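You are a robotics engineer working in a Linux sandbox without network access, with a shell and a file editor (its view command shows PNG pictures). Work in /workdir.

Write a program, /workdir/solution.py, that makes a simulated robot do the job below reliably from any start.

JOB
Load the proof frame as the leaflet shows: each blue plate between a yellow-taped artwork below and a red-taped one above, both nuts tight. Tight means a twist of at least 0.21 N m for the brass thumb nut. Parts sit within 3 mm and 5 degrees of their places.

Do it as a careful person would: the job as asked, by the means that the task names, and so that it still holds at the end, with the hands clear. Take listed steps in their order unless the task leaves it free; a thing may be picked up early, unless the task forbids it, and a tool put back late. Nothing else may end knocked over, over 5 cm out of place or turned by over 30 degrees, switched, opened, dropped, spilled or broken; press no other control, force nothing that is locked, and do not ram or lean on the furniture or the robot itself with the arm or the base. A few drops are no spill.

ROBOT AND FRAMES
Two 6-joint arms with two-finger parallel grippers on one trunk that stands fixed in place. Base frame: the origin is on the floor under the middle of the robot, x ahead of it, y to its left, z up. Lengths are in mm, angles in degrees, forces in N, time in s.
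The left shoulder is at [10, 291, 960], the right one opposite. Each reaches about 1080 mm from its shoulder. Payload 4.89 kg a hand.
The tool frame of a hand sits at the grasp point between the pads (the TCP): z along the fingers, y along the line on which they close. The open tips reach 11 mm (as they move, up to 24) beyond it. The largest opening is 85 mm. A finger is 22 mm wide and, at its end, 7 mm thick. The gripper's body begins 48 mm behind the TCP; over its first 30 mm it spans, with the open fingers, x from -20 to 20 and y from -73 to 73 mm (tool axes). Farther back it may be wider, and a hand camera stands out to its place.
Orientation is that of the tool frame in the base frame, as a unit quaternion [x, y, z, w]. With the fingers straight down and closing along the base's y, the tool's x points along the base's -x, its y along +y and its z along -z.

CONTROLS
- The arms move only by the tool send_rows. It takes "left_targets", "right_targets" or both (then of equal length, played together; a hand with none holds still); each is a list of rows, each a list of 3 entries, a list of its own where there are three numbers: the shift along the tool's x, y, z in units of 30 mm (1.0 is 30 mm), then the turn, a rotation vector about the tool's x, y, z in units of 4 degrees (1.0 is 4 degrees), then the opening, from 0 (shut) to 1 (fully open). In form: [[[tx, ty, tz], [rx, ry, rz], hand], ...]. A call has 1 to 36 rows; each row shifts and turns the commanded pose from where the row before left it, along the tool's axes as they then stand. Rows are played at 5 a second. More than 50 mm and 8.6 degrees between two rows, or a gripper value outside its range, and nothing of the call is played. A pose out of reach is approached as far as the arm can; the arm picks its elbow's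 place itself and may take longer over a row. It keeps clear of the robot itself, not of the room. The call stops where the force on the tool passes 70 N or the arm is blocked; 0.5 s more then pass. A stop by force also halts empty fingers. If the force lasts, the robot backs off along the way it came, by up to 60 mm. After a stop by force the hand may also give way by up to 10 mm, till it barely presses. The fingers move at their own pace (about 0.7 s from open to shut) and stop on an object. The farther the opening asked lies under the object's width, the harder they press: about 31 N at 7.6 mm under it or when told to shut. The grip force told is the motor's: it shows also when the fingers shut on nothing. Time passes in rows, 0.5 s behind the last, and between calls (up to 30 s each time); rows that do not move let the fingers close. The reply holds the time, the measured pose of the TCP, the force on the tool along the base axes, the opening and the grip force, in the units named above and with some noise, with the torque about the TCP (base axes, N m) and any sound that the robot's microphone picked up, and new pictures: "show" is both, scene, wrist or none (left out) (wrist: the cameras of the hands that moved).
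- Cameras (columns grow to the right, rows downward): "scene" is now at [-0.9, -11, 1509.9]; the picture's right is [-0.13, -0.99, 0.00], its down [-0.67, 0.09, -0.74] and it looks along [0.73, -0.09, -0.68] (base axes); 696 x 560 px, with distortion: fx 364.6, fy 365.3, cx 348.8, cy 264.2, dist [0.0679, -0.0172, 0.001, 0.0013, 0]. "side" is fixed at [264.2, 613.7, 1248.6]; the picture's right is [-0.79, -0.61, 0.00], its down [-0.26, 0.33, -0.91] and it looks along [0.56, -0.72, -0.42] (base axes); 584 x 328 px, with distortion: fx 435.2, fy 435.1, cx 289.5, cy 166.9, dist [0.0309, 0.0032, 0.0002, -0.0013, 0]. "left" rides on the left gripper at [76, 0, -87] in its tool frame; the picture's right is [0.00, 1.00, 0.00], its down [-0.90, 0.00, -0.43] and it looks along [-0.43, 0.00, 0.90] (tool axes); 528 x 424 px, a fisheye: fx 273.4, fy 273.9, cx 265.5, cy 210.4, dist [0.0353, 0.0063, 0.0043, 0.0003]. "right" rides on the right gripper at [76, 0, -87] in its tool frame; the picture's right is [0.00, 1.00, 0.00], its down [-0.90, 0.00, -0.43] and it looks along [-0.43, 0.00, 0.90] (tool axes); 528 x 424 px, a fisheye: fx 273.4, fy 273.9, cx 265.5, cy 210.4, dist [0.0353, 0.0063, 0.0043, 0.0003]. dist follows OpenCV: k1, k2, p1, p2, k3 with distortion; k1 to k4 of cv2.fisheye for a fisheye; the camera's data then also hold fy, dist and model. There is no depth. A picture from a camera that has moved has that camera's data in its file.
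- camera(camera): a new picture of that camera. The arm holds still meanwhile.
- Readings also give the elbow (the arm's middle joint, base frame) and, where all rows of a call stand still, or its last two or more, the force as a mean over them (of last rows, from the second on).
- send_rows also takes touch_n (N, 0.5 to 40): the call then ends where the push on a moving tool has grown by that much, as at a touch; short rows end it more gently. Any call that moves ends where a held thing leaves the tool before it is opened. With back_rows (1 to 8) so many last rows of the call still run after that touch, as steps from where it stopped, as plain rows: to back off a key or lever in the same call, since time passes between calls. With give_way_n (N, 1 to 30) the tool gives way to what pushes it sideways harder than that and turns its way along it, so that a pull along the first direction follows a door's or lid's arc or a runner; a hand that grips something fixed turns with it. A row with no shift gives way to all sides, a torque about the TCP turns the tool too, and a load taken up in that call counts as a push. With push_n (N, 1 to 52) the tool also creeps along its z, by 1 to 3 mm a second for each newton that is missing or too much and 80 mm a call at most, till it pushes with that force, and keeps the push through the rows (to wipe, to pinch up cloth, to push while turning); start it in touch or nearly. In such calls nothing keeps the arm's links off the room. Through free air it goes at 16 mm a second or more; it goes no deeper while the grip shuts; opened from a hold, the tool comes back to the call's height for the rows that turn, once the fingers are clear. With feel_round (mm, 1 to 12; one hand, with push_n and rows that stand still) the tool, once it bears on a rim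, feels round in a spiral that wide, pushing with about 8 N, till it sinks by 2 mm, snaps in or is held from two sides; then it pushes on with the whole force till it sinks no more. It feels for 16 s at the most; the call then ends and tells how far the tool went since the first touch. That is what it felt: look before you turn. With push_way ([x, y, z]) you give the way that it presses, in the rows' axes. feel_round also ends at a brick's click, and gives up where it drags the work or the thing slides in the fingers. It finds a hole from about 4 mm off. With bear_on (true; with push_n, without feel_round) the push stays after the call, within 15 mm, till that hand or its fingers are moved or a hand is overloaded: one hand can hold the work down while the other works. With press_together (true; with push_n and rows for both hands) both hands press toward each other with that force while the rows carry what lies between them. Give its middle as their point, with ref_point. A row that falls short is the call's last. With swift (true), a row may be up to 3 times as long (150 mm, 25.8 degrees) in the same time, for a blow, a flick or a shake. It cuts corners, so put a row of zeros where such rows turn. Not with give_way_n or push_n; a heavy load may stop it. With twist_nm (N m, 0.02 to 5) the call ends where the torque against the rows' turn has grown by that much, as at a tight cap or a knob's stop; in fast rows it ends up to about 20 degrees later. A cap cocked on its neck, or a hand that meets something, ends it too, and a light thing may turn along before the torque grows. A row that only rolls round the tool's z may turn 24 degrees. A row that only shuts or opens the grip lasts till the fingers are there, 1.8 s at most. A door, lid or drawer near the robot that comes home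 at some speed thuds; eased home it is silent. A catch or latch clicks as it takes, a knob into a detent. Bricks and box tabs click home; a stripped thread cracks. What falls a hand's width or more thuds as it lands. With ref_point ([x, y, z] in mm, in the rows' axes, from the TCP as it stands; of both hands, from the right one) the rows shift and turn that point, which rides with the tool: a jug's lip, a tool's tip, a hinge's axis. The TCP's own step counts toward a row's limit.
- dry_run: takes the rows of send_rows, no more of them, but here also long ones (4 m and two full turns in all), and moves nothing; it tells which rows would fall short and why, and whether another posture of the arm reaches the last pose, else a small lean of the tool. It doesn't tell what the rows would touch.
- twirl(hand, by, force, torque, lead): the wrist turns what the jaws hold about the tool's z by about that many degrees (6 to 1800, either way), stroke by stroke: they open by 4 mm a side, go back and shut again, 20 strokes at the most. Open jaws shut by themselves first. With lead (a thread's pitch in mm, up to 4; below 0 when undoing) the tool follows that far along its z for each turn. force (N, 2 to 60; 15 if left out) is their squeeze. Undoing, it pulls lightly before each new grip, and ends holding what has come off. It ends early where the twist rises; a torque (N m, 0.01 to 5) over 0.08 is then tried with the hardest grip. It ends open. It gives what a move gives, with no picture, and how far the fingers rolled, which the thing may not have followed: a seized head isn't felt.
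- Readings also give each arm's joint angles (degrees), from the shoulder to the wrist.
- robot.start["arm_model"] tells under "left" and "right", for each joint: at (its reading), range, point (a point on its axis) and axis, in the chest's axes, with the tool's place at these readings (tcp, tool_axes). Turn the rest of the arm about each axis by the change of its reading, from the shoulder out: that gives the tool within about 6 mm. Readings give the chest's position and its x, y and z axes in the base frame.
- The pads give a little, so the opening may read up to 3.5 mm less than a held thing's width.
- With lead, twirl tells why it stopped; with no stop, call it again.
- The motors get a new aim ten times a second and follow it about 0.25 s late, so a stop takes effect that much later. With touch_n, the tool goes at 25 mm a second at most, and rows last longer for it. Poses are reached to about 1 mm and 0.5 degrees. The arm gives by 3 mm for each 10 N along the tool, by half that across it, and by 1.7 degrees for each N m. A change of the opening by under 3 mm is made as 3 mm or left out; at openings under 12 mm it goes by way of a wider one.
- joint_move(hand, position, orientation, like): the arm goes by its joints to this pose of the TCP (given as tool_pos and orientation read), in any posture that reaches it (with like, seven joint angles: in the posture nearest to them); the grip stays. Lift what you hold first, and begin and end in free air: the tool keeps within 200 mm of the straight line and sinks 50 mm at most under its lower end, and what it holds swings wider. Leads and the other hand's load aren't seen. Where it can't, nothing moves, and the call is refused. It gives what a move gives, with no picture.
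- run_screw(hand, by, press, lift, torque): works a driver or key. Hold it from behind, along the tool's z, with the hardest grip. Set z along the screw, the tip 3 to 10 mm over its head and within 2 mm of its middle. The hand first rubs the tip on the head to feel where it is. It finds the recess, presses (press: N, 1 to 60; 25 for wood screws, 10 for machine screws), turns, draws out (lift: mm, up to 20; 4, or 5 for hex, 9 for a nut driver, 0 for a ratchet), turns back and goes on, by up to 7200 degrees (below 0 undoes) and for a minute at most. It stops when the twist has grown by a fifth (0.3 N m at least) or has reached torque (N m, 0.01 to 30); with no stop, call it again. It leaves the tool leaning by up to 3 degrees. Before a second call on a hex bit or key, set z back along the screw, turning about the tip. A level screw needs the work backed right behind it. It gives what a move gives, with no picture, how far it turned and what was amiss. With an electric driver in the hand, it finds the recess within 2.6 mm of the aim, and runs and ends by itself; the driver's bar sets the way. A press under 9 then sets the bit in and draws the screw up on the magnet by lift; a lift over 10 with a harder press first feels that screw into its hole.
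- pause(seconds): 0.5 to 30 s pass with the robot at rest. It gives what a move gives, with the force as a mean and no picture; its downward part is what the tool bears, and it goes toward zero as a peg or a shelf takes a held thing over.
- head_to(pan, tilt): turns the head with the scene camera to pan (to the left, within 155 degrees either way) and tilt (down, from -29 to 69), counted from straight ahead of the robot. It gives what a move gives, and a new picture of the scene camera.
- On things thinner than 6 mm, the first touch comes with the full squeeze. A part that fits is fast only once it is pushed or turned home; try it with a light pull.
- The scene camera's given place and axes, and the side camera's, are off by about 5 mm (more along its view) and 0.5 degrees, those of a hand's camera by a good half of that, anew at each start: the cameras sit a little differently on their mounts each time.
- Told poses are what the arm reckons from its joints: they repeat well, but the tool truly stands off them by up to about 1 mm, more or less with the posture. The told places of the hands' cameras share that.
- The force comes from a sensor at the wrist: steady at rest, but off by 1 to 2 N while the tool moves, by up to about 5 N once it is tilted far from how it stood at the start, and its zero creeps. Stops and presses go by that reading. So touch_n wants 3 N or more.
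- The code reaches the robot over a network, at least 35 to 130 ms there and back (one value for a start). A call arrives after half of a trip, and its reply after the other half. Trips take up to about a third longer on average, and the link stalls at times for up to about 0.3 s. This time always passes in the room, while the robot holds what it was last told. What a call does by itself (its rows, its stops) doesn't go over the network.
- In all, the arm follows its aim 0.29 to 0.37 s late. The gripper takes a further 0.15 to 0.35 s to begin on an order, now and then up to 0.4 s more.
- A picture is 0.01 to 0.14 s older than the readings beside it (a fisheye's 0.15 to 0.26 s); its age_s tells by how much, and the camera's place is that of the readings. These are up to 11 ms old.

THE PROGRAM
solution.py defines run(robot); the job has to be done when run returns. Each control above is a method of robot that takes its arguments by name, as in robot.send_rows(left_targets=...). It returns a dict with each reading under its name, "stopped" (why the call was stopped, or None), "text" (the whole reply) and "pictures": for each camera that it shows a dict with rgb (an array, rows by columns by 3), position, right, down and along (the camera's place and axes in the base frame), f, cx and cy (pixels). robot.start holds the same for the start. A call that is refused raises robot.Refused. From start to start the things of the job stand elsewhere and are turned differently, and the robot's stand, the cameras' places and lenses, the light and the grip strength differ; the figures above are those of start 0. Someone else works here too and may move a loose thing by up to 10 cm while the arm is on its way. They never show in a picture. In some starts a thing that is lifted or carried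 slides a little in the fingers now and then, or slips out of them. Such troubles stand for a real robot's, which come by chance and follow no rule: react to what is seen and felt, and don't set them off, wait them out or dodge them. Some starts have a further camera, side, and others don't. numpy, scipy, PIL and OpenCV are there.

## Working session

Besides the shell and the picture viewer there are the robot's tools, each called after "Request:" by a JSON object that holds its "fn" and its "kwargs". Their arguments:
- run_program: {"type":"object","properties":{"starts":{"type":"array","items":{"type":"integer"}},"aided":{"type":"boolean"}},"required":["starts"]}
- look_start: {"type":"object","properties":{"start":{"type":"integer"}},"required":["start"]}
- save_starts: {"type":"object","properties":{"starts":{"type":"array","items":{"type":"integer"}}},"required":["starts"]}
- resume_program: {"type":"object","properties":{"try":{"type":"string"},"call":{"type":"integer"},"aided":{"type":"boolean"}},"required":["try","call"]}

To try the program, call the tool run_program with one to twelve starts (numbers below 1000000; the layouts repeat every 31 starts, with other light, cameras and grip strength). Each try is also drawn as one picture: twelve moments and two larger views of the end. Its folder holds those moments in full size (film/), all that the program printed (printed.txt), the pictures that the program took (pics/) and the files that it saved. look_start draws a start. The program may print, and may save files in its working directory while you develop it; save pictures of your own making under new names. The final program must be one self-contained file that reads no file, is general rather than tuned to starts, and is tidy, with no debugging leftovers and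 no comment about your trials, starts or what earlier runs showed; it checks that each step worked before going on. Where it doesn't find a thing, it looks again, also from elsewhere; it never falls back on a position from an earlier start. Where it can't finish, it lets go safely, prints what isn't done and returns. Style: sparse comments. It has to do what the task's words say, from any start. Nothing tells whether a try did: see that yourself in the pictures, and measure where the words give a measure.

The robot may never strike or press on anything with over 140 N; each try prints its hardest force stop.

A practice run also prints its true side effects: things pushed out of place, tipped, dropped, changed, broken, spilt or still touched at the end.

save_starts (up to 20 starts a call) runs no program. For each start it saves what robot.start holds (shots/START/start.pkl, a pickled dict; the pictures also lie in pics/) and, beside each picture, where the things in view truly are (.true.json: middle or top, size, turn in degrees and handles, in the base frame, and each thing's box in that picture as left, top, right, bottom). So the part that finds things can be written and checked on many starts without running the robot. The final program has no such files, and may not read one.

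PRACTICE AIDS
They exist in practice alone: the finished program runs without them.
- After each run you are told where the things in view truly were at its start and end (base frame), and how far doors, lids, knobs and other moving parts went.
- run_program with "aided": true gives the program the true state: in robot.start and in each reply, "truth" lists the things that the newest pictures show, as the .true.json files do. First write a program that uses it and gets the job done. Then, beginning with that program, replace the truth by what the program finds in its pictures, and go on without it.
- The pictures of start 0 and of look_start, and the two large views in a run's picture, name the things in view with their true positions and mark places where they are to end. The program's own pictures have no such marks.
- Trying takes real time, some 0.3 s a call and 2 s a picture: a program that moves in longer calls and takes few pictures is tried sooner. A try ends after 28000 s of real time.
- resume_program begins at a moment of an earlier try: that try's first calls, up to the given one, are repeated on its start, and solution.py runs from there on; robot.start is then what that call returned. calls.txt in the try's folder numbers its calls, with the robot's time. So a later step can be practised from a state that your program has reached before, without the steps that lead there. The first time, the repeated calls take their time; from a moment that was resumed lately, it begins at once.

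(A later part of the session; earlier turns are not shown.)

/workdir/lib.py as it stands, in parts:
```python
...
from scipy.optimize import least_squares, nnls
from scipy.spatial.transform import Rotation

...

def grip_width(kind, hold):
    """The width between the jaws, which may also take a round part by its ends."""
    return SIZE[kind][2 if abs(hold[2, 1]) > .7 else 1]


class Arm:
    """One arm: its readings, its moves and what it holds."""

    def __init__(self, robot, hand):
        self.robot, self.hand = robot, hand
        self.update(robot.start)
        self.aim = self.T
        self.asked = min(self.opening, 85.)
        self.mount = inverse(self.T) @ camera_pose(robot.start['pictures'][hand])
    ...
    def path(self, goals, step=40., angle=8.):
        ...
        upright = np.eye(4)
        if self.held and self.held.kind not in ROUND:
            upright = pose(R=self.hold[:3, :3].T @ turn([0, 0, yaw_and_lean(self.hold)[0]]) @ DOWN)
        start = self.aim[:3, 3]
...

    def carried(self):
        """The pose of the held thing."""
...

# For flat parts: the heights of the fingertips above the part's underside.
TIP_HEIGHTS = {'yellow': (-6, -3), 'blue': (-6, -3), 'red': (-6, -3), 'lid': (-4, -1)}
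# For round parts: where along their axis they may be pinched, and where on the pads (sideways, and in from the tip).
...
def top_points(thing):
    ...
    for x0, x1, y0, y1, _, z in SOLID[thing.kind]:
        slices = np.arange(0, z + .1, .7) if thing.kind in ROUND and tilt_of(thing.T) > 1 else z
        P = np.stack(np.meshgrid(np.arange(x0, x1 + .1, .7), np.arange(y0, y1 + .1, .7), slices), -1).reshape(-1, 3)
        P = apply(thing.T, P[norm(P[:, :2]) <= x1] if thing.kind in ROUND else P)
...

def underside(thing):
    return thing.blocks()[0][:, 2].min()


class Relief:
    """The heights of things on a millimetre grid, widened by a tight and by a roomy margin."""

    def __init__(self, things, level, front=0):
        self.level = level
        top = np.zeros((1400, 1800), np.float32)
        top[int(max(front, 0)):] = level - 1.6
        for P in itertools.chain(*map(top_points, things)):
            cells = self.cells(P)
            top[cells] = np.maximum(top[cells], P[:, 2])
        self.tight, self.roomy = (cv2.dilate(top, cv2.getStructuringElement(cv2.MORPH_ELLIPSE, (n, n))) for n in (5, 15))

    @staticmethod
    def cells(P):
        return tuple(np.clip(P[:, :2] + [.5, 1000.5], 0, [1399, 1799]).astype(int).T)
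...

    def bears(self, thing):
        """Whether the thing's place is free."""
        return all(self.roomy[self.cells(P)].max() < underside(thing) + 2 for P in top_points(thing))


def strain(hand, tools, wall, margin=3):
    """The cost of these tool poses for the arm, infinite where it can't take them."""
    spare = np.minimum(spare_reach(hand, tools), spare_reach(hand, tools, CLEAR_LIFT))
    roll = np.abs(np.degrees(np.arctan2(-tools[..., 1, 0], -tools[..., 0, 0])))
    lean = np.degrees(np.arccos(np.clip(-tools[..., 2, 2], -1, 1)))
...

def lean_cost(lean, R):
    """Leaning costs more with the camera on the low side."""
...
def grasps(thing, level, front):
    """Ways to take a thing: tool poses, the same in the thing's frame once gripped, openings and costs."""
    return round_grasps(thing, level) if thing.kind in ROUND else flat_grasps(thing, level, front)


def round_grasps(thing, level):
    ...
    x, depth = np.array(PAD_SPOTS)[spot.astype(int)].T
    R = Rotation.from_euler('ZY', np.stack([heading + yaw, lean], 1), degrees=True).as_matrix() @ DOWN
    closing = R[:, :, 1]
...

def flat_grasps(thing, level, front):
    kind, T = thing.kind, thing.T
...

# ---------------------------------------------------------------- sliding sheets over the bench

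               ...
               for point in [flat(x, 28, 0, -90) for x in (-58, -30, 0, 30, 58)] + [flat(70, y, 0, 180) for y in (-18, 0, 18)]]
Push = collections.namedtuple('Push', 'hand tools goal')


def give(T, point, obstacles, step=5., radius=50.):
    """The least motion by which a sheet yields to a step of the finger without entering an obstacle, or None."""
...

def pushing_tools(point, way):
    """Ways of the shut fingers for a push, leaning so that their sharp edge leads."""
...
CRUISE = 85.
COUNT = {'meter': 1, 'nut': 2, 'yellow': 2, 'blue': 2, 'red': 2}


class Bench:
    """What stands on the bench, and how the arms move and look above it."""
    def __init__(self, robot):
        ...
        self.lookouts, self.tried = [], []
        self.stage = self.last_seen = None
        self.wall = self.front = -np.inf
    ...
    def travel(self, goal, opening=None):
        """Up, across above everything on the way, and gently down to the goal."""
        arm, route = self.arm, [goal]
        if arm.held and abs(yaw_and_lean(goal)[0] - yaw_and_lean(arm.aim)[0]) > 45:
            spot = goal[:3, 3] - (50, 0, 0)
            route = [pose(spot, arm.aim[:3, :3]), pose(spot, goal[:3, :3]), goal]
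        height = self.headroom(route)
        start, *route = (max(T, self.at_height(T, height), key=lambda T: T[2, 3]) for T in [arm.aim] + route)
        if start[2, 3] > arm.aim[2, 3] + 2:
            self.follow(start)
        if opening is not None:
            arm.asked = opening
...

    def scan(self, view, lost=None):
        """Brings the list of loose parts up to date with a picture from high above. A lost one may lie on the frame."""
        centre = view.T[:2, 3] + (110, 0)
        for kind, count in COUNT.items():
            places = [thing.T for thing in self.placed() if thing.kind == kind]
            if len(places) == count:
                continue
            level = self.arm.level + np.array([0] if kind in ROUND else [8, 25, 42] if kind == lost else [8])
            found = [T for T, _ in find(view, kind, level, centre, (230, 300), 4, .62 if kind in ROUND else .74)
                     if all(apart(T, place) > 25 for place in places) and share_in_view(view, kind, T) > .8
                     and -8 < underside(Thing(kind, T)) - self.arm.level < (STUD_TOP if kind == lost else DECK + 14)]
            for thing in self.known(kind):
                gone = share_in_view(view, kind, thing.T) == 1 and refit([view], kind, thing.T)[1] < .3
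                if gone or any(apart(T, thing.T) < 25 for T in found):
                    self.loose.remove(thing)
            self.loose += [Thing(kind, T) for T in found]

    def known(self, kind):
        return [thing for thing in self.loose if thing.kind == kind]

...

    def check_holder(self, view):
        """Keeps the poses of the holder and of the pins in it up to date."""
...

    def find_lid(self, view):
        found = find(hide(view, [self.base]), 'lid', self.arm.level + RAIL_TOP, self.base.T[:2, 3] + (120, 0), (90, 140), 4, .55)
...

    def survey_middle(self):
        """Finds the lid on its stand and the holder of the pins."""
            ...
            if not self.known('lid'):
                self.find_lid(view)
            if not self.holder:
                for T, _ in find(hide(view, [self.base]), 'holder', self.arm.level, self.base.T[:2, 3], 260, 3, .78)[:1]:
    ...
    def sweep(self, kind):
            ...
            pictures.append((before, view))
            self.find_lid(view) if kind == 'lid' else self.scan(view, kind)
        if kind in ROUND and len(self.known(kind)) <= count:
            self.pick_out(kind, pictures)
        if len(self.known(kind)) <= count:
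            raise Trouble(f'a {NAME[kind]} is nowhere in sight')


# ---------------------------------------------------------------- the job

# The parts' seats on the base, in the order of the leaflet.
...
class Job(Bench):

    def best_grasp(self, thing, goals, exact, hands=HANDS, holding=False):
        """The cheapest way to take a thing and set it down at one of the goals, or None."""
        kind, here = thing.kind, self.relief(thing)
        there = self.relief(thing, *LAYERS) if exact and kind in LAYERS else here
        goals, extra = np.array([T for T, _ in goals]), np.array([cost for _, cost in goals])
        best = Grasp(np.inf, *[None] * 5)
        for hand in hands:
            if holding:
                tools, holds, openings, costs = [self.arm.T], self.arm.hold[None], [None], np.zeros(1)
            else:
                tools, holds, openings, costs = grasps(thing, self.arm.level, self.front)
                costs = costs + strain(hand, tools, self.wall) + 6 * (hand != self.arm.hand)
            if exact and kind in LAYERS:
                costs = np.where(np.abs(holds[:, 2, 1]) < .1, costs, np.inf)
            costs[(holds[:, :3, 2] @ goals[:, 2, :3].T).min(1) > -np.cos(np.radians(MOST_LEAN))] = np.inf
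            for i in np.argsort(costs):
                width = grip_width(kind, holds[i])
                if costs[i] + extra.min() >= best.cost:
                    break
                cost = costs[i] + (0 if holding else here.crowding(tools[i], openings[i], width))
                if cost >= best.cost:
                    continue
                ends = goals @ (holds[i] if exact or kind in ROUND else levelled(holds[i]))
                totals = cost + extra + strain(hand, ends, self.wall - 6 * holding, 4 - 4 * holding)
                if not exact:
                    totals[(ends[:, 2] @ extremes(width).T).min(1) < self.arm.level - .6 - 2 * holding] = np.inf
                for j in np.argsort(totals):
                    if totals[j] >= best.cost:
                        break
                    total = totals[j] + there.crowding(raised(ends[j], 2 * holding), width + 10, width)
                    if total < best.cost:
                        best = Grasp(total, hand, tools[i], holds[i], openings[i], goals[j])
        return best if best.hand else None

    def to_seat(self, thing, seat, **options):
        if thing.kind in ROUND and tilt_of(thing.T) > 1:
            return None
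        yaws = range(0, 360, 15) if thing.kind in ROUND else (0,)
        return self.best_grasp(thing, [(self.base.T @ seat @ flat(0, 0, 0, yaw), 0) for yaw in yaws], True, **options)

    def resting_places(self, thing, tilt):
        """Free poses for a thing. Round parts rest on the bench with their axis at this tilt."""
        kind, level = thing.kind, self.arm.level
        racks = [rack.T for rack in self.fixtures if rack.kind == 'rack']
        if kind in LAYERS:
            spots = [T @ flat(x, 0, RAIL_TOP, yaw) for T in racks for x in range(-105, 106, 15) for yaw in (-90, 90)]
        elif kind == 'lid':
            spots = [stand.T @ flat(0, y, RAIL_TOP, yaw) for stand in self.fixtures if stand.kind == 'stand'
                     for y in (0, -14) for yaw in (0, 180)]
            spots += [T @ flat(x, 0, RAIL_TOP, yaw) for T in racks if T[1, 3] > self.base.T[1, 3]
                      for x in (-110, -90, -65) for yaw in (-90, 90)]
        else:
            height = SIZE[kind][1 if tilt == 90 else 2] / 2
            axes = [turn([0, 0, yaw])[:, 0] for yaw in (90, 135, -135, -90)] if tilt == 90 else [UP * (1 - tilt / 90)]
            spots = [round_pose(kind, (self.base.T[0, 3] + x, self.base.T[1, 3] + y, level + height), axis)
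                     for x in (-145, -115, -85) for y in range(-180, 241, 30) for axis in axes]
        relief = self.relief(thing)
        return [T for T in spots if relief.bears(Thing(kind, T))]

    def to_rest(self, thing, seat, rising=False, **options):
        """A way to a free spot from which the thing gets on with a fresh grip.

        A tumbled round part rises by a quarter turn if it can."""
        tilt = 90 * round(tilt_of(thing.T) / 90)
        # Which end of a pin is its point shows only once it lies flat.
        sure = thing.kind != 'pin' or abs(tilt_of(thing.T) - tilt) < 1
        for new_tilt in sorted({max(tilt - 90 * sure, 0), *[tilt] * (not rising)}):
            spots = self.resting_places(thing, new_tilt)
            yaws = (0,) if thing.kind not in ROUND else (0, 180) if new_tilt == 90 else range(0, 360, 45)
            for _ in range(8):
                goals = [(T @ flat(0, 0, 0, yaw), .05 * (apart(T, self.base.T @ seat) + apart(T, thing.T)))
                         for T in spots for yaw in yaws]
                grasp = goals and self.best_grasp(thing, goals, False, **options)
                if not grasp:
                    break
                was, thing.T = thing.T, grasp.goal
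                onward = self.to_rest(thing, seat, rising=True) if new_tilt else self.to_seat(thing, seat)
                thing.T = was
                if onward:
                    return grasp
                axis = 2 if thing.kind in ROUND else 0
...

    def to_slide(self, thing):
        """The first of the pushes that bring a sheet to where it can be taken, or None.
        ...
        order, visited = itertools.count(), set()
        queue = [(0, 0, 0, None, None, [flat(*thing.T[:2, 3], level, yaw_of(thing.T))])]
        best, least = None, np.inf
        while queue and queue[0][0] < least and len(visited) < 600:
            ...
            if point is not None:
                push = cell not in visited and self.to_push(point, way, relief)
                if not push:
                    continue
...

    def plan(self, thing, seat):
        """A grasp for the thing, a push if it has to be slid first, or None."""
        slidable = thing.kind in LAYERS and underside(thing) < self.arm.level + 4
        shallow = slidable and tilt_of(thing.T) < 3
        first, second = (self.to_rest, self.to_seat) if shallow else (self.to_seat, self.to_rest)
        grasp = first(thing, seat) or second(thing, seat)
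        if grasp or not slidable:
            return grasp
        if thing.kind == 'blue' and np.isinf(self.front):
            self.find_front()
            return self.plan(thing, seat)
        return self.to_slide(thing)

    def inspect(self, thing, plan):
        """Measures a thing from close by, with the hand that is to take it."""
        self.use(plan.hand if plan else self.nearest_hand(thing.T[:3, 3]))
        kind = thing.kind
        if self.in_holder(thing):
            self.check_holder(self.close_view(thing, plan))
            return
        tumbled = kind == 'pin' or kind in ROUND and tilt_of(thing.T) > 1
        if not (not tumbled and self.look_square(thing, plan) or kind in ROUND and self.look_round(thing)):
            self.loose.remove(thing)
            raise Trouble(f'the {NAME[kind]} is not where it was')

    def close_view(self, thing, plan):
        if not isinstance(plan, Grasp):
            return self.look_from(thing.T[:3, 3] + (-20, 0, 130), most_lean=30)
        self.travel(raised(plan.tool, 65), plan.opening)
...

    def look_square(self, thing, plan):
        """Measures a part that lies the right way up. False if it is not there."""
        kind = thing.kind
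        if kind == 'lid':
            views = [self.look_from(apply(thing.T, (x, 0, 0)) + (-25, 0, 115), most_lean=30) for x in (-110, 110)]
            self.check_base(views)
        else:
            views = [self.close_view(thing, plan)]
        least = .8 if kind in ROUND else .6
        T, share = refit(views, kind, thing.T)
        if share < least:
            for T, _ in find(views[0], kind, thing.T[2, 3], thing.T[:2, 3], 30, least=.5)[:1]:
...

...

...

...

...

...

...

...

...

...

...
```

```bash
cd /workdir && cat > tmp/p2.py <<'E'
from ed import *
# ---- arm
between(D, "def grip_width", "class Arm", '''def grip_width(kind, hold):
    """The width between the jaws, which may also take a round part by its ends and a flat one by its faces."""
    _, width, height = SIZE[kind]
    if kind in ROUND:
        return height if abs(hold[2, 1]) > .7 else width
    return np.abs(hold[1:3, 1]) @ (width, height)


def by_faces(kind, hold):
    return kind not in ROUND and abs(hold[2, 1]) > .7


''')
sub(D, "        if self.held and self.held.kind not in ROUND:\n", "        if self.holds_flat():\n")
sub(D, "    def carried(self):", '''    def holds_flat(self):
        """Whether a flat part is held by its edges with its face up."""
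        return bool(self.held) and self.held.kind not in ROUND and self.hold[2, 2] < -.3

    def carried(self):''')

# ---- plan
sub(E, "'lid': (-4, -1)}", "'lid': (-4, -1, 3.5)}")
sub(E, "        slices = np.arange(0, z + .1, .7) if thing.kind in ROUND and tilt_of(thing.T) > 1 else z\n",
       "        slices = z if tilt_of(thing.T) < 1 else np.arange(0, z + .1, .7) if thing.kind in ROUND else (0, z)\n")
sub(E, '''def underside(thing):
    return thing.blocks()[0][:, 2].min()
''', '''def underside(thing):
    return thing.blocks()[0][:, 2].min()


def covers(upper, thing):
    """Whether a flat part lies over a thing."""
    if upper is thing or upper.kind in ROUND:
        return False
    T = face_up(upper.kind, upper.T)
    P = apply(inverse(T), block_points(thing.blocks()))
    gaps = -P[:, 2:] / max(T[2, 2], .1)
    above = np.abs(P + gaps * T[2, :3])[:, :2] < np.divide(SIZE[upper.kind][:2], 2) + 1
    return (above & (gaps > 2)).all(1).any()


def gap_between(thing, other):
    return cdist(*(block_points(t.blocks())[:, :2] for t in (thing, other))).min()
''')
sub(A, "from scipy.spatial.transform", "from scipy.spatial.distance import cdist\nfrom scipy.spatial.transform")
between(E, "    def bears(self, thing):", "def strain", '''    def bears(self, thing):
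        """Whether the thing's place is free."""
        return all(self.roomy[self.cells(P)].max() < underside(thing) + 2 for P in top_points(thing))

    def leaves_free(self, thing):
        return self.tight[self.cells(block_points(thing.blocks()))].max() < self.level


''')
sub(E, "    return round_grasps(thing, level) if thing.kind in ROUND else flat_grasps(thing, level, front)\n",
'''    if thing.kind in ROUND:
        return round_grasps(thing, level)
    return [np.concatenate(parts) for parts in zip(edge_grasps(thing, level, front), face_grasps(thing))]
''')
between(E, "def flat_grasps", "# ---------------------------------------------------------------- sliding", '''def edge_grasps(thing, level, front):
    kind, T = thing.kind, face_up(thing.kind, thing.T)
    _, width, height = SIZE[kind]
    roll = np.degrees(np.arctan2(T[2, 1], T[2, 2]))
    skews, places, plays = (-25, -12, 0, 12, 25), PLACES[kind == 'lid'], (14, 7)
    if kind == 'lid':
        skews, leans, askew, plays = (0,), np.arange(-33, 34, 3), 25, (14, 7, 4)
    elif T[2, 3] < level + 2:
        skews, leans, askew = (0,), np.zeros(1), 10
    else:
        leans, askew = np.arange(-32, 33, 4), 10 if T[2, 3] - abs(T[2, 1]) * width / 2 < level + 3 else 20
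    leans = leans[(np.abs(leans - roll) < askew) & (np.abs(leans - roll / 2) < abs(roll) / 2 + 10)]
    flip, skew, lean, along, side, depth, play = combinations((0, 180), skews, leans, places, LEANS[2:-2],
                                                              TIP_HEIGHTS[kind], plays)
    sense, mismatch = np.cos(np.radians(flip)), roll - lean
    R = euler('ZXY', yaw_of(T) + flip + skew, lean * sense, side) @ DOWN

    span = width * np.cos(np.radians(mismatch)) + height * np.abs(np.sin(np.radians(mismatch)))
    tip = tip_length(span)
    fingers = np.outer(span, (-.5, .5))
    corners = R[:, 2, 1:2] * fingers + (R[:, 2, 2] * tip - 11 * np.abs(R[:, 2, 0]))[:, None]
    middle = apply(T, np.stack([along, 0 * along, 0 * along + height / 2], 1))
    edges = middle[:, 2:] - T[2, 2] * height / 2 + T[2, 1] * np.outer(sense, (-.5, .5)) * width
    overhangs = middle[:, 0] + 40 * np.abs(R[:, 0, 1]) + 15 < front
    lowest = np.where(overhangs, 0, level) - corners.min(1) + 7 * np.abs(R[:, 2, 1])
    z = np.maximum((edges + depth[:, None] - corners).min(1), lowest)
    overlap = (edges + T[2, 2] * height - corners - z[:, None]).min(1)

    # The strip of the pads that meets the thing is centred on its middle.
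    across = np.linspace(-11, 11, 23)
    deep = ((middle[:, 2] - z)[:, None] - R[:, 2, :1] * across) / R[:, 2, 2:]
    meets = deep <= np.maximum(tip, deep.min(1))[:, None]
    x, d = ((meets * a).sum(1) / meets.sum(1) for a in (across, deep))
    tools = poses(middle - R[:, :, 0] * x[:, None] - R[:, :, 2] * d[:, None], R)
    tools[:, 2, 3] = z

    # Closing jaws square up a skewed sheet, and roll the thick lid parallel to themselves if it nearly is.
    yields = (kind == 'lid') * (np.abs(mismatch) < 10) * mismatch
    settle = Rotation.from_rotvec(np.outer(yields, T[:3, 0]) - np.outer(skew, UP), degrees=True).as_matrix()
    settled = poses(middle, settle) @ poses(tools[:, :3, 3] - middle, R)

    slant = np.radians(np.abs(skew))
    openings = span / np.cos(slant) + np.where(np.abs(side) < 15, 22, 9) * np.tan(slant) + play
    cost = (lean_cost(side, R) + 2 * np.abs(lean) + 2 * np.abs(mismatch) + .4 * np.abs(along) + 1.5 * np.abs(skew)
            + 2 * (depth - depth.min(initial=0)) + 6 * (play < 10) + 20 * (play < 5) + 30 * np.maximum(2.5 - overlap, 0))
    # A skewed sheet must meet the pads' whole width, or it wedges under their tips.
    square = (skew == 0) | (overlap - 22 * np.abs(R[:, 2, 0]) > 1.8)
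    # To topple over, a sheet has to hang from its upper end.
    hangs = (thing.T[2, 2] > 0) | (np.abs(side) < 35) | (along * sense * np.sign(side) >= 30)
    keep = (overlap > 1.8) & square & hangs & (openings <= 85)
    return tools[keep], inverse(thing.T) @ settled[keep], openings[keep], cost[keep]


def face_grasps(thing):
    """Ways to stand a steeply leaning part up on its low edge and take it by its faces."""
    T, (_, width, height) = thing.T, SIZE[thing.kind]
    rise = abs(T[2, 1]) * width / 2
    depths = (20, 13, 7) if rise > 16 else ()
    flip, along, side, depth = combinations((0, 180), PLACES[thing.kind == 'lid'], LEANS[np.abs(LEANS) <= 20], depths)
    R = euler('ZY', yaw_of(T) + flip, side) @ DOWN
    opening = np.abs(T[2, 2:0:-1]) @ (width, height) + 9
    tips = middle_of(thing) + np.outer(along, T[:3, 0]) + np.outer(rise - depth, UP)
    tools = poses(tips - R[:, :, 2] * tip_length(opening), R)
    upright = np.eye(3) if rise <= 16 else euler('ZYX', yaw_of(T), -np.degrees(np.arcsin(T[2, 0])), 90 * np.sign(T[2, 1]))
    stood = pose(middle_of(thing) + (width / 2 - rise) * UP, upright) @ pose((0, 0, -height / 2))
    return tools, inverse(stood) @ tools, opening + 0 * side, 80 + 2 * np.abs(side) + .4 * np.abs(along) - depth


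def tipped(kind, holds, goal):
    """The tool poses, relative to the goal, from which a flat part settles there once it is let go.

    The jaws stay level if they can, with the part resting on a long edge. To turn over, it stands on its end."""
    flip = inverse(goal) @ face_up(kind, goal)
    holds = flip @ holds
    x, y, z = holds[:, :3, 2].T
    roll = np.clip(np.degrees(np.arctan2(y, -z)), -65, 65)
    angles = np.where(z[:, None] > .3, np.outer(np.sign(x), (0, 80, 0)), np.outer(roll, (-1, 0, 0)))
    pivots = np.cross(np.sign(angles), UP) * SIZE[kind] / 2
    return flip @ poses(pivots, Rotation.from_rotvec(angles, degrees=True).as_matrix()) @ poses(-pivots, np.eye(3)) @ holds


''')
sub(E, "def lean_cost", '''def euler(axes, *angles):
    return Rotation.from_euler(axes, np.stack(angles, -1), degrees=True).as_matrix()


def lean_cost''')
sub(E, "Rotation.from_euler('ZY', np.stack([heading + yaw, lean], 1), degrees=True).as_matrix() @ DOWN", "euler('ZY', heading + yaw, lean) @ DOWN")
sub(E, "# For flat parts: the heights of the fingertips above the part's underside.\n",
       "# For flat parts: where along their length they may be taken, and the fingertips' heights above their underside.\nPLACES = (-58, -45, -30, -15, -7, 0, 7, 15, 30, 45, 58), (-8, 0, 8)\n")
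between(E, "def pushing_tools", None, '''def pushing_tools(point, way, lift):
    """Ways of the shut fingers for a push. On the bench they lean, so that their sharp edge leads."""
    for lean, swing, flip in itertools.product((4, 22) if lift else (22, 30, 38), (0, -20, 20, -40, 40), (0, 180)):
        tool = hand_pose((0, 0, 0), swing + flip, lean * turn([0, 0, swing])[:2, 0])
        edge = apply(tool, (11 * np.sign(-tool[2, 0]), 0, tip_length(0)))
        tool = shifted(tool, -edge - (1 + 7 * abs(np.sin(np.radians(swing))), 0, -lift))
        yield np.array([way[0] @ point @ shifted(tool, (-7, 0, 0))] + [T @ point @ tool for T in way])
''')
sub(E, "'hand tools goal')\n\n\ndef give", "'hand tools goal lift')\n\n\ndef give")

# ---- bench
sub(F, "COUNT = {'meter': 1, 'nut': 2, 'yellow': 2, 'blue': 2, 'red': 2}\n",
'''COUNT = {'meter': 1, 'nut': 2, 'yellow': 2, 'blue': 2, 'red': 2}
# The heights and rolls at which a flat part may lie after a fall.
FALLEN = [(height, 0) for height in (8, 25, 42, 55)] + [(0, roll) for roll in (-55, -30, 30, 55)]
''')
sub(F, "self.stage = self.last_seen = None", "self.stage = self.wanted = self.last_seen = None")
between(F, "        arm, route = self.arm, [goal]", "        height = self.headroom", '''        arm, route = self.arm, [goal]
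        if arm.held and abs(yaw_and_lean(goal)[0] - yaw_and_lean(arm.aim)[0]) > 45:
            spot = goal[:3, 3] - (50, 0, 0)
            route = [pose(spot, arm.aim[:3, :3]), pose(spot, goal[:3, :3]), goal]
        elif arm.held and arm.held.kind in LAYERS and arm.aim[0, 3] > goal[0, 3] + 20:
            route = [pose((goal[0, 3], *arm.aim[1:3, 3]), arm.aim[:3, :3]), goal]
        if arm.held and not arm.holds_flat():
            route = arm.path(route, 1000, 19)
''')
between(F, "    def scan(self", "    def known", '''    def scan(self, view, lost=None):
        """Brings the list of loose parts up to date with a picture from high above. A lost one may lie in any way."""
        centre = view.T[:2, 3] + 110 * view.T[:2, 2] / norm(view.T[:2, 2])
        for kind, count in (COUNT | {'lid': 1} if lost == 'lid' else COUNT).items():
            places = [thing.T for thing in self.placed() if thing.kind == kind]
            if len(places) == count:
                continue
            rests = [(0, 0)] if kind in ROUND else [(8, 0)] if kind != lost else FALLEN + [(8, 180)] * (kind in ARTWORKS)
            least = .74 if kind in LAYERS else .62
            found = [T for T, _ in find(view, kind, self.arm.level, centre, (230, 300), 4, least, rests=rests)
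                     if all(apart(T, place) > 25 for place in places) and share_in_view(view, kind, T) > .75
                     and -8 < underside(Thing(kind, T)) - self.arm.level < (STUD_TOP + 5 if kind == lost else DECK + 14)]
            for thing in self.known(kind):
                gone = share_in_view(view, kind, thing.T) == 1 and refit([view], kind, thing.T)[1] < .3
                if gone or any(apart(T, thing.T) < 25 or count == 1 for T in found):
                    self.loose.remove(thing)
            self.loose += [Thing(kind, T) for T in found[:count]]

''')
between(F, "    def find_lid", "    def survey_middle", "")
sub(F, """                self.find_lid(view)
            if not self.holder""", """                behind = self.base.T[:2, 3] + (120, 0)
                for T, _ in find(hide(view, [self.base]), 'lid', self.arm.level + RAIL_TOP, behind, (90, 140), 4, .55)[:1]:
                    self.loose.append(Thing('lid', self.on_rails([view], T)))
            if not self.holder""")
sub(F, "    def survey_middle", '''    def on_rails(self, views, T):
        """The lid's pose if it lies level on rails."""
        return fit(views, flat(*T[:2, 3], self.arm.level + RAIL_TOP, yaw_of(T)), OUTLINE['lid'])[0]

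    def survey_middle''')
sub(F, """            self.find_lid(view) if kind == 'lid' else self.scan(view, kind)
        if kind in ROUND and len(self.known(kind)) <= count:
            self.pick_out(kind, pictures)
""", """            self.scan(view, kind)
        if kind in ROUND and len(self.known(kind)) <= count:
            self.pick_out(kind, pictures)
        for x, side in itertools.product((50, -90), (1, -1)):
            if kind not in ROUND and len(self.known(kind)) <= count:
                p = self.base.T[:3, 3] + (x, 150 * side, 190)
                self.use(self.nearest_hand(p))
                self.scan(self.look_from(p, -90 * side), kind)
""")

# ---- job
between(G, "    def best_grasp", "    def to_seat", '''    def best_grasp(self, thing, goals, exact, hands=HANDS, holding=False):
        """The cheapest way to take a thing and set it down at one of the goals, or None."""
        kind, here = thing.kind, self.relief(thing)
        there = self.relief(thing, *LAYERS) if exact and kind in LAYERS else here
        goals, extra = np.array([T for T, _ in goals]), np.array([cost for _, cost in goals])
        if holding:
            tools, holds, openings, base_costs = [self.arm.T], self.arm.hold[None], [None], np.zeros(1)
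        else:
            tools, holds, openings, base_costs = grasps(thing, self.arm.level, self.front)
        if not len(holds):
            return None
        last_holds = holds if exact or kind in ROUND else tipped(kind, holds, goals[0])
        usable = (last_holds[:, :3, 2] @ goals[:, 2, :3].T).min(1) < -np.cos(np.radians(MOST_LEAN))
        if exact and kind not in ROUND:
            usable &= np.abs(holds[:, 2, 1]) < .1
        best = Grasp(np.inf, *[None] * 5)
        for hand in hands:
            costs = np.where(usable, base_costs, np.inf)
            if not holding:
                costs += strain(hand, tools, self.wall) + 6 * (hand != self.arm.hand)
            for i in np.argsort(costs):
                width = grip_width(kind, holds[i])
                if costs[i] + extra.min() >= best.cost:
                    break
                cost = costs[i] + (0 if holding else here.crowding(tools[i], openings[i], width))
                if cost >= best.cost:
                    continue
                ends = goals @ last_holds[i]
                totals = cost + extra + strain(hand, ends, self.wall - 6 * holding, 4 - 4 * holding)
                if not exact:
                    totals[(ends[:, 2] @ extremes(round(width)).T).min(1) < self.arm.level - .6 - 2 * holding] = np.inf
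                for j in np.argsort(totals):
                    if totals[j] >= best.cost:
                        break
                    total = totals[j] + there.crowding(raised(ends[j], 2 * holding), width + 10, width)
                    if total < best.cost:
                        best = Grasp(total, hand, tools[i], holds[i], openings[i], goals[j])
        return best if best.hand else None

''')
sub(G, "        if thing.kind in ROUND and tilt_of(thing.T) > 1:\n            return None\n", "        if thing.kind not in LAYERS and tilt_of(thing.T) > 1:\n            return None\n")
between(G, "    def resting_places", "    def to_slide", '''    def resting_places(self, thing, tilt):
        """Free poses for a thing with its axis at this tilt: on the bench for round parts, raised for flat ones."""
        kind, level = thing.kind, self.arm.level
        racks = [rack.T for rack in self.fixtures if rack.kind == 'rack']
        if kind in LAYERS:
            spots = [T @ flat(x, 0, RAIL_TOP, yaw) @ rolled(kind, tilt)
                     for T in racks for x in range(-105, 106, 15) for yaw in (-90, 90)]
        elif kind == 'lid':
            spots = [stand.T @ flat(0, y, RAIL_TOP, yaw) for stand in self.fixtures if stand.kind == 'stand'
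                     for y in (0, -14) for yaw in (0, 180)]
            spots += [T @ flat(x, 0, RAIL_TOP, yaw) for T in racks if T[1, 3] > self.base.T[1, 3]
                      for x in (-110, -90, -65) for yaw in (-90, 90)]
            spots += [self.holder.T @ flat(x, 0, RAIL_TOP, yaw) for x in (-55, 0, 55) for yaw in (0, 180)]
        else:
            height = SIZE[kind][1 if tilt == 90 else 2] / 2
            axes = [turn([0, 0, yaw])[:, 0] for yaw in (90, 135, -135, -90)] if tilt == 90 else [UP * (1 - tilt / 90)]
            spots = [round_pose(kind, (self.base.T[0, 3] + x, self.base.T[1, 3] + y, level + height), axis)
                     for x in (-145, -115, -85) for y in range(-180, 241, 30) for axis in axes]
        relief = self.relief(thing)
        return [T for T in spots if relief.bears(Thing(kind, T))
                and (self.wanted in (None, thing) or gap_between(Thing(kind, T), self.wanted) > 30)]

    def to_rest(self, thing, seat, rising=False, **options):
        """A way to a free spot from which the thing gets on with a fresh grip.

        If it can, a tumbled round part rises by a quarter turn and a sheet on its face turns over."""
        step = 90 if thing.kind in ROUND else 180
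        tilt = step * round(tilt_of(thing.T) / step)
        # Which end of a pin is its point shows only once it lies flat.
        sure = thing.kind != 'pin' or abs(tilt_of(thing.T) - tilt) < 1
        for new_tilt in sorted({max(tilt - step * sure, 0), *[tilt] * (not rising)}):
            spots = self.resting_places(thing, new_tilt)
            yaws = (0,) if thing.kind not in ROUND else (0, 180) if new_tilt == 90 else range(0, 360, 45)
            for _ in range(8):
                goals = [(T @ flat(0, 0, 0, yaw), .05 * (apart(T, self.base.T @ seat) + apart(T, thing.T)))
                         for T in spots for yaw in yaws]
                grasp = goals and self.best_grasp(thing, goals, False, **options)
                if not grasp:
                    break
                was, thing.T = thing.T, grasp.goal
                onward = self.to_rest(thing, seat, rising=True) if new_tilt else self.to_seat(thing, seat)
                thing.T = was
                if onward:
                    return grasp
                axis = 2 if thing.kind in ROUND else 0
                spots = [T for T in spots if apart(T, grasp.goal) > 40 or T[:3, axis] @ grasp.goal[:3, axis] < .9]
        return None

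    def cost_to_take(self, thing, relief):
        """What it costs to take a sheet that lies on the bench."""
        tools, _, openings, costs = grasps(thing, self.arm.level, self.front)
        if len(costs) and relief.leaves_free(thing):
            costs = costs + np.minimum(*(strain(hand, tools, self.wall + 4, 6) for hand in HANDS))
            for i in np.argsort(costs)[:np.isfinite(costs).sum()]:
                crowding = relief.crowding(tools[i], openings[i], SIZE[thing.kind][1])
                if np.isfinite(crowding):
                    return costs[i] + 2 * crowding
        return np.inf

    def to_push(self, point, way, relief, height):
        """A push at a point of a sheet's edge that is at this height above the bench, or None."""
        for lift, hand in itertools.product((height - 3, height - .5) if height > 5 else (0,), self.hands()):
            for tools in pushing_tools(point, way, lift):
                if (np.isfinite(strain(hand, tools, self.wall)).all()
                        and all(np.isfinite(relief.crowding(tool, 0, 0)) for tool in tools[::2])):
                    return Push(hand, tools, way[-1], lift)
        return None

''')
sub(G, """        queue = [(0, 0, 0, None, None, [flat(*thing.T[:2, 3], level, yaw_of(thing.T))])]
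""", """        lying = face_up(thing.kind, thing.T)
        queue = [(0, 0, 0, None, None, [flat(*lying[:2, 3], level, yaw_of(lying))])]
""")
sub(G, """                push = cell not in visited and self.to_push(point, way, relief)
""", """                height = 0 if first else (lying @ point)[2, 3] - level
                push = cell not in visited and self.to_push(point, way, relief, height)
""")
between(G, "    def plan(self", "    def inspect", '''    def plan(self, thing, seat):
        """A grasp for the thing, a push if it has to be slid first, or None."""
        if any(covers(other, thing) for other in self.loose):
            return None
        slidable = thing.kind in LAYERS and underside(thing) < self.arm.level + 4
        ways = [self.to_seat, self.to_rest] if thing.kind == self.stage else [self.to_rest]
        # A sheet that is pinched off the bench sits too shallow in the jaws to be seated well.
        for way in ways[::-1] if slidable and tilt_of(thing.T) < 3 else ways:
            grasp = way(thing, seat)
            if grasp:
                return grasp
        if slidable and thing.kind == 'blue' and np.isinf(self.front):
            self.find_front()
            return self.plan(thing, seat)
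        return self.to_slide(thing) if slidable else None

    def in_the_way(self, thing, seat):
        """The loose part that has to go before the thing can be taken."""
        near = [other for other in self.loose if other is not thing and gap_between(other, thing) < 40]
        for other in sorted(near, key=lambda other: (not covers(other, thing), gap_between(other, thing))):
            self.loose.remove(other)
            helps = covers(other, thing) or self.plan(thing, seat)
            self.loose.append(other)
            if helps:
                return other
        raise Trouble(f'there is no way to take the {NAME[thing.kind]}')

''')
between(G, "    def look_square", "    def touch_bench", '''    def look_square(self, thing, plan):
        """Measures a flat part, or a round one that stands. False if it is not there."""
        kind, level = thing.kind, self.arm.level
        if kind == 'lid':
            views = [self.look_from(apply(thing.T, (x, 0, 0)) + (-25, 0, 115), most_lean=30) for x in (-110, 110)]
            self.check_base(views)
        else:
            views = [self.close_view(thing, plan)]
        if abs(thing.T[2, 1]) > .15:
            views += [self.look_from(thing.T[:3, 3] + (0, side * SIZE[kind][0] / 4, 110), -90 * side) for side in (1, -1)]
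        least = .8 if kind in ROUND else .6
        T, share = refit(views, kind, thing.T)
        if share < least:
            rests = [(thing.T[2, 3] - level, 0)] + ([] if kind in ROUND else FALLEN + [(8, 180)] * (kind in ARTWORKS))
            for T, _ in find(views[-1], kind, level, thing.T[:2, 3], 30, 2, .5, rests=rests)[:1]:
                T, share = refit(views, kind, T)
        if share < least:
            return False
        if kind == 'lid':
            on_rails = tilt_of(T) < 2 and abs(T[2, 3] - level - RAIL_TOP) < 3
            T = facing_its_holes(views, self.on_rails(views, T) if on_rails else T)
        thing.T = T
        return True

''')
between(G, "    def push(self", "    def check_hold", '''    def push(self, thing, push):
        arm = self.use(push.hand)
        self.travel(raised(push.tools[0], CLEAR_LIFT), 0)
        if not push.lift:
            self.touch_bench(push.tools[0])
        elif arm.feel(push.tools[0]):
            raise Trouble(f'something is in the way at the {NAME[thing.kind]}')
        glide = (arm.T - push.tools[0])[2, 3] - .5
        way = [raised(T, glide) for T in push.tools]
        arm.play(arm.path(way, 7.5, 5.) + way[-1:], touch_n=12)
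        thing.T = push.goal @ rolled(thing.kind, 180 * (thing.T[2, 2] < 0))
        self.follow(raised(arm.aim, CLEAR_LIFT))

    def pinch_off_bench(self, thing, grasp):
        """Closes the jaws with the lower fingertip gliding on the bench."""
        arm, width = self.arm, grip_width(thing.kind, grasp.hold)

        def at(T, opening):
            opening = max(opening, width)
            T = nudge(T, [0, 0, tip_length(width) - tip_length(opening), 0, 0, 0])
            return raised(T, abs(T[2, 1]) * (opening - width) / 2)

        start = at(grasp.tool, grasp.opening)
        self.touch_bench(start)
        end = shifted(grasp.tool, (arm.aim - start)[:3, 3] + .5 * UP)
        openings = np.repeat(np.arange(grasp.opening, max(width - 7, 0), -3.2), 3)
        arm.play([at(end, opening) for opening in openings], openings)
        if thing.kind in LAYERS and arm.opening < width - 3:
            raise Trouble(f'the grip missed the {NAME[thing.kind]}')

    def stand_up(self, thing, grasp):
        """Closes the jaws toward the low edge of a leaning part."""
        foot = thing.T[:3, 1] * (1, 1, 0) * -np.sign(thing.T[2, 1]) * SIZE[thing.kind][1] / 2
        shares = np.repeat(np.linspace(0, 1, 8), 3)
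        self.arm.play([shifted(self.arm.aim, s * foot) for s in shares], grasp.opening + shares * (16 - grasp.opening))

    def approach(self, thing, seat):
        """Looks at a thing, and slides it if need be, till there is a grasp for it. None if there is no way."""
        looked_with = None
        for _ in range(25):
            plan = self.plan(thing, seat)
            if looked_with and not plan:
                break
            if plan and plan.hand == looked_with:
                if isinstance(plan, Grasp):
                    return plan
                self.push(thing, plan)
            self.inspect(thing, plan)
            looked_with = self.arm.hand
        return None

    def take(self, thing, grasp):
        """Grips a thing and lifts it."""
        arm, width = self.use(grasp.hand), grip_width(thing.kind, grasp.hold)
        self.travel(raised(grasp.tool, CLEAR_LIFT), grasp.opening)
        self.loose.remove(thing)
        if apply(grasp.tool, gripper_points(round(width)))[:, 2].min() < arm.level + 1.5 and grasp.tool[0, 3] > self.front:
            self.pinch_off_bench(thing, grasp)
        elif arm.feel(grasp.tool, 5, 4):
            raise Trouble(f'something is in the way at the {NAME[thing.kind]}')
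        if by_faces(thing.kind, grasp.hold):
            self.stand_up(thing, grasp)
        arm.grip(0, 5)
        if not arm.grips(width):
            raise Trouble(f'the grip missed the {NAME[thing.kind]}')
        # The jaws centre the thing; along them it stays where it was.
        slip = (inverse(grasp.tool) @ arm.T)[:3, 3] * [1, 0, 1]
        arm.held, arm.hold = thing, grasp.hold @ pose(slip)
        self.follow(raised(arm.aim, 15), touch_n=12)
        self.follow(raised(arm.aim, 15), rest=2)
        self.check_hold()

''')
sub(G, "        if kind in LAYERS:\n            T, share = max((refit", "        if kind in LAYERS and arm.holds_flat():\n            T, share = max((refit")
between(G, "        tool = grasp.goal @ (arm.hold if", "    def insert", '''        thing = arm.held
        tool = grasp.goal @ (arm.hold if thing.kind in ROUND else tipped(thing.kind, arm.hold[None], grasp.goal)[0])
        self.travel(raised(tool, CLEAR_LIFT))
        arm.feel(raised(tool, -20 if arm.hold[2, 2] > .3 and thing.kind in LAYERS else -10), 4, 2)
        if by_faces(thing.kind, arm.hold):
            across = (grasp.goal - tool)[:3, 3] @ grasp.goal[:3, 1] * grasp.goal[:3, 1]
            shares = np.repeat(np.linspace(0, 1, 8), 2)
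            arm.play([shifted(arm.aim, s * (across + 12 * UP)) for s in shares], 16 + 60 * shares)
        self.release()
        thing.T = grasp.goal

''')
between(G, "        self.last_seen = thing.T[:3, 3]\n        self.take", "        if not (grasp and self.insert", '''        self.wanted, self.last_seen = thing, thing.T[:3, 3]
        for _ in range(3):
            grasp = self.approach(thing, seat)
            if grasp:
                break
            thing = self.in_the_way(thing, seat)
            seat = self.open_seats(thing.kind)[0]
        else:
            raise Trouble(f'there is no way to get at the {NAME[kind]}')
        self.take(thing, grasp)
        grasp = thing.kind == kind and self.to_seat(thing, seat, hands=[self.arm.hand], holding=True)
''')
E
PYTHONPATH=. python tmp/p2.py && python build.py lib.py && sed -i 's/j.wall=lid\[1\]-265/j.wall=lid[1]-265; j.front=lid[0]-315/; s/        seats=list(SEATS\[kind\]); o=\[\]/        seats=list(SEATS[kind]); o=[]; j.stage=kind/' t_plan.py && time python t_plan.py 0 3 7 9 105
```

```text
0 meter R | pin R R R R | yellow R R | blue R L | red L R | lid R | nut R R 16
3 meter R | pin R R R L | yellow L R | blue R L | red PUSHl[[1019.  221.] -125->[996. 195.] -140] relayL53[y40 l-15,-13 x5 o70]->[910. 235.] L R | lid R | nut R L 17
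7 meter R | pin R R R R | yellow R R | blue R L | red PUSHl[[959. 202.] -91->[972. 201.] -103] PUSHl[[972. 201.] -103->[975. 236.] -88] relayL63[y92 l-0,12 x-55 o70]->[910. 185.] L R | lid R | nut R R 35
9 meter R | pin R R R L | yellow L R | blue R L | red L R | lid R76[y-88 l-8,-30 x6 o71] | nut R L 16
105 meter R | pin R R R R | yellow R R | blue R R | red R L | lid R | nut R R 16
real	1m40.513s
user	1m52.397s
sys	0m1.152s
```

```bash
cd /workdir && ls && wc -l src/* && ls runs | tail -10
```

```text
build.py
crop.py
dbg.py
ds.py
dv.py
ed.py
exp1.py
exp2.py
exp3.py
exp4.py
exp5.py
exp6.py
exp7.py
exp8.py
exp_common.py
fake.py
inject.py
lg.sh
lib.py
lib0.py
mont.py
old
pics
res.py
runs
rv.py
shots
solution.py
src
start0
strays.py
t2.py
t3.py
t_cal.py
t_find.py
t_plan.py
t_round.py
t_stray.py
tmp
truth.py
vt.py
   84 src/a_geom.py
  211 src/b_view.py
  203 src/c_parts.py
  167 src/c_round.py
  161 src/d_arm.py
  316 src/e_plan.py
  339 src/f_bench.py
  554 src/g_job.py
 2035 total
034_start14
034_start15
034_start2
034_start4
034_start6
035_start33
035_start38
035_start44
035_start5
036_start38
```

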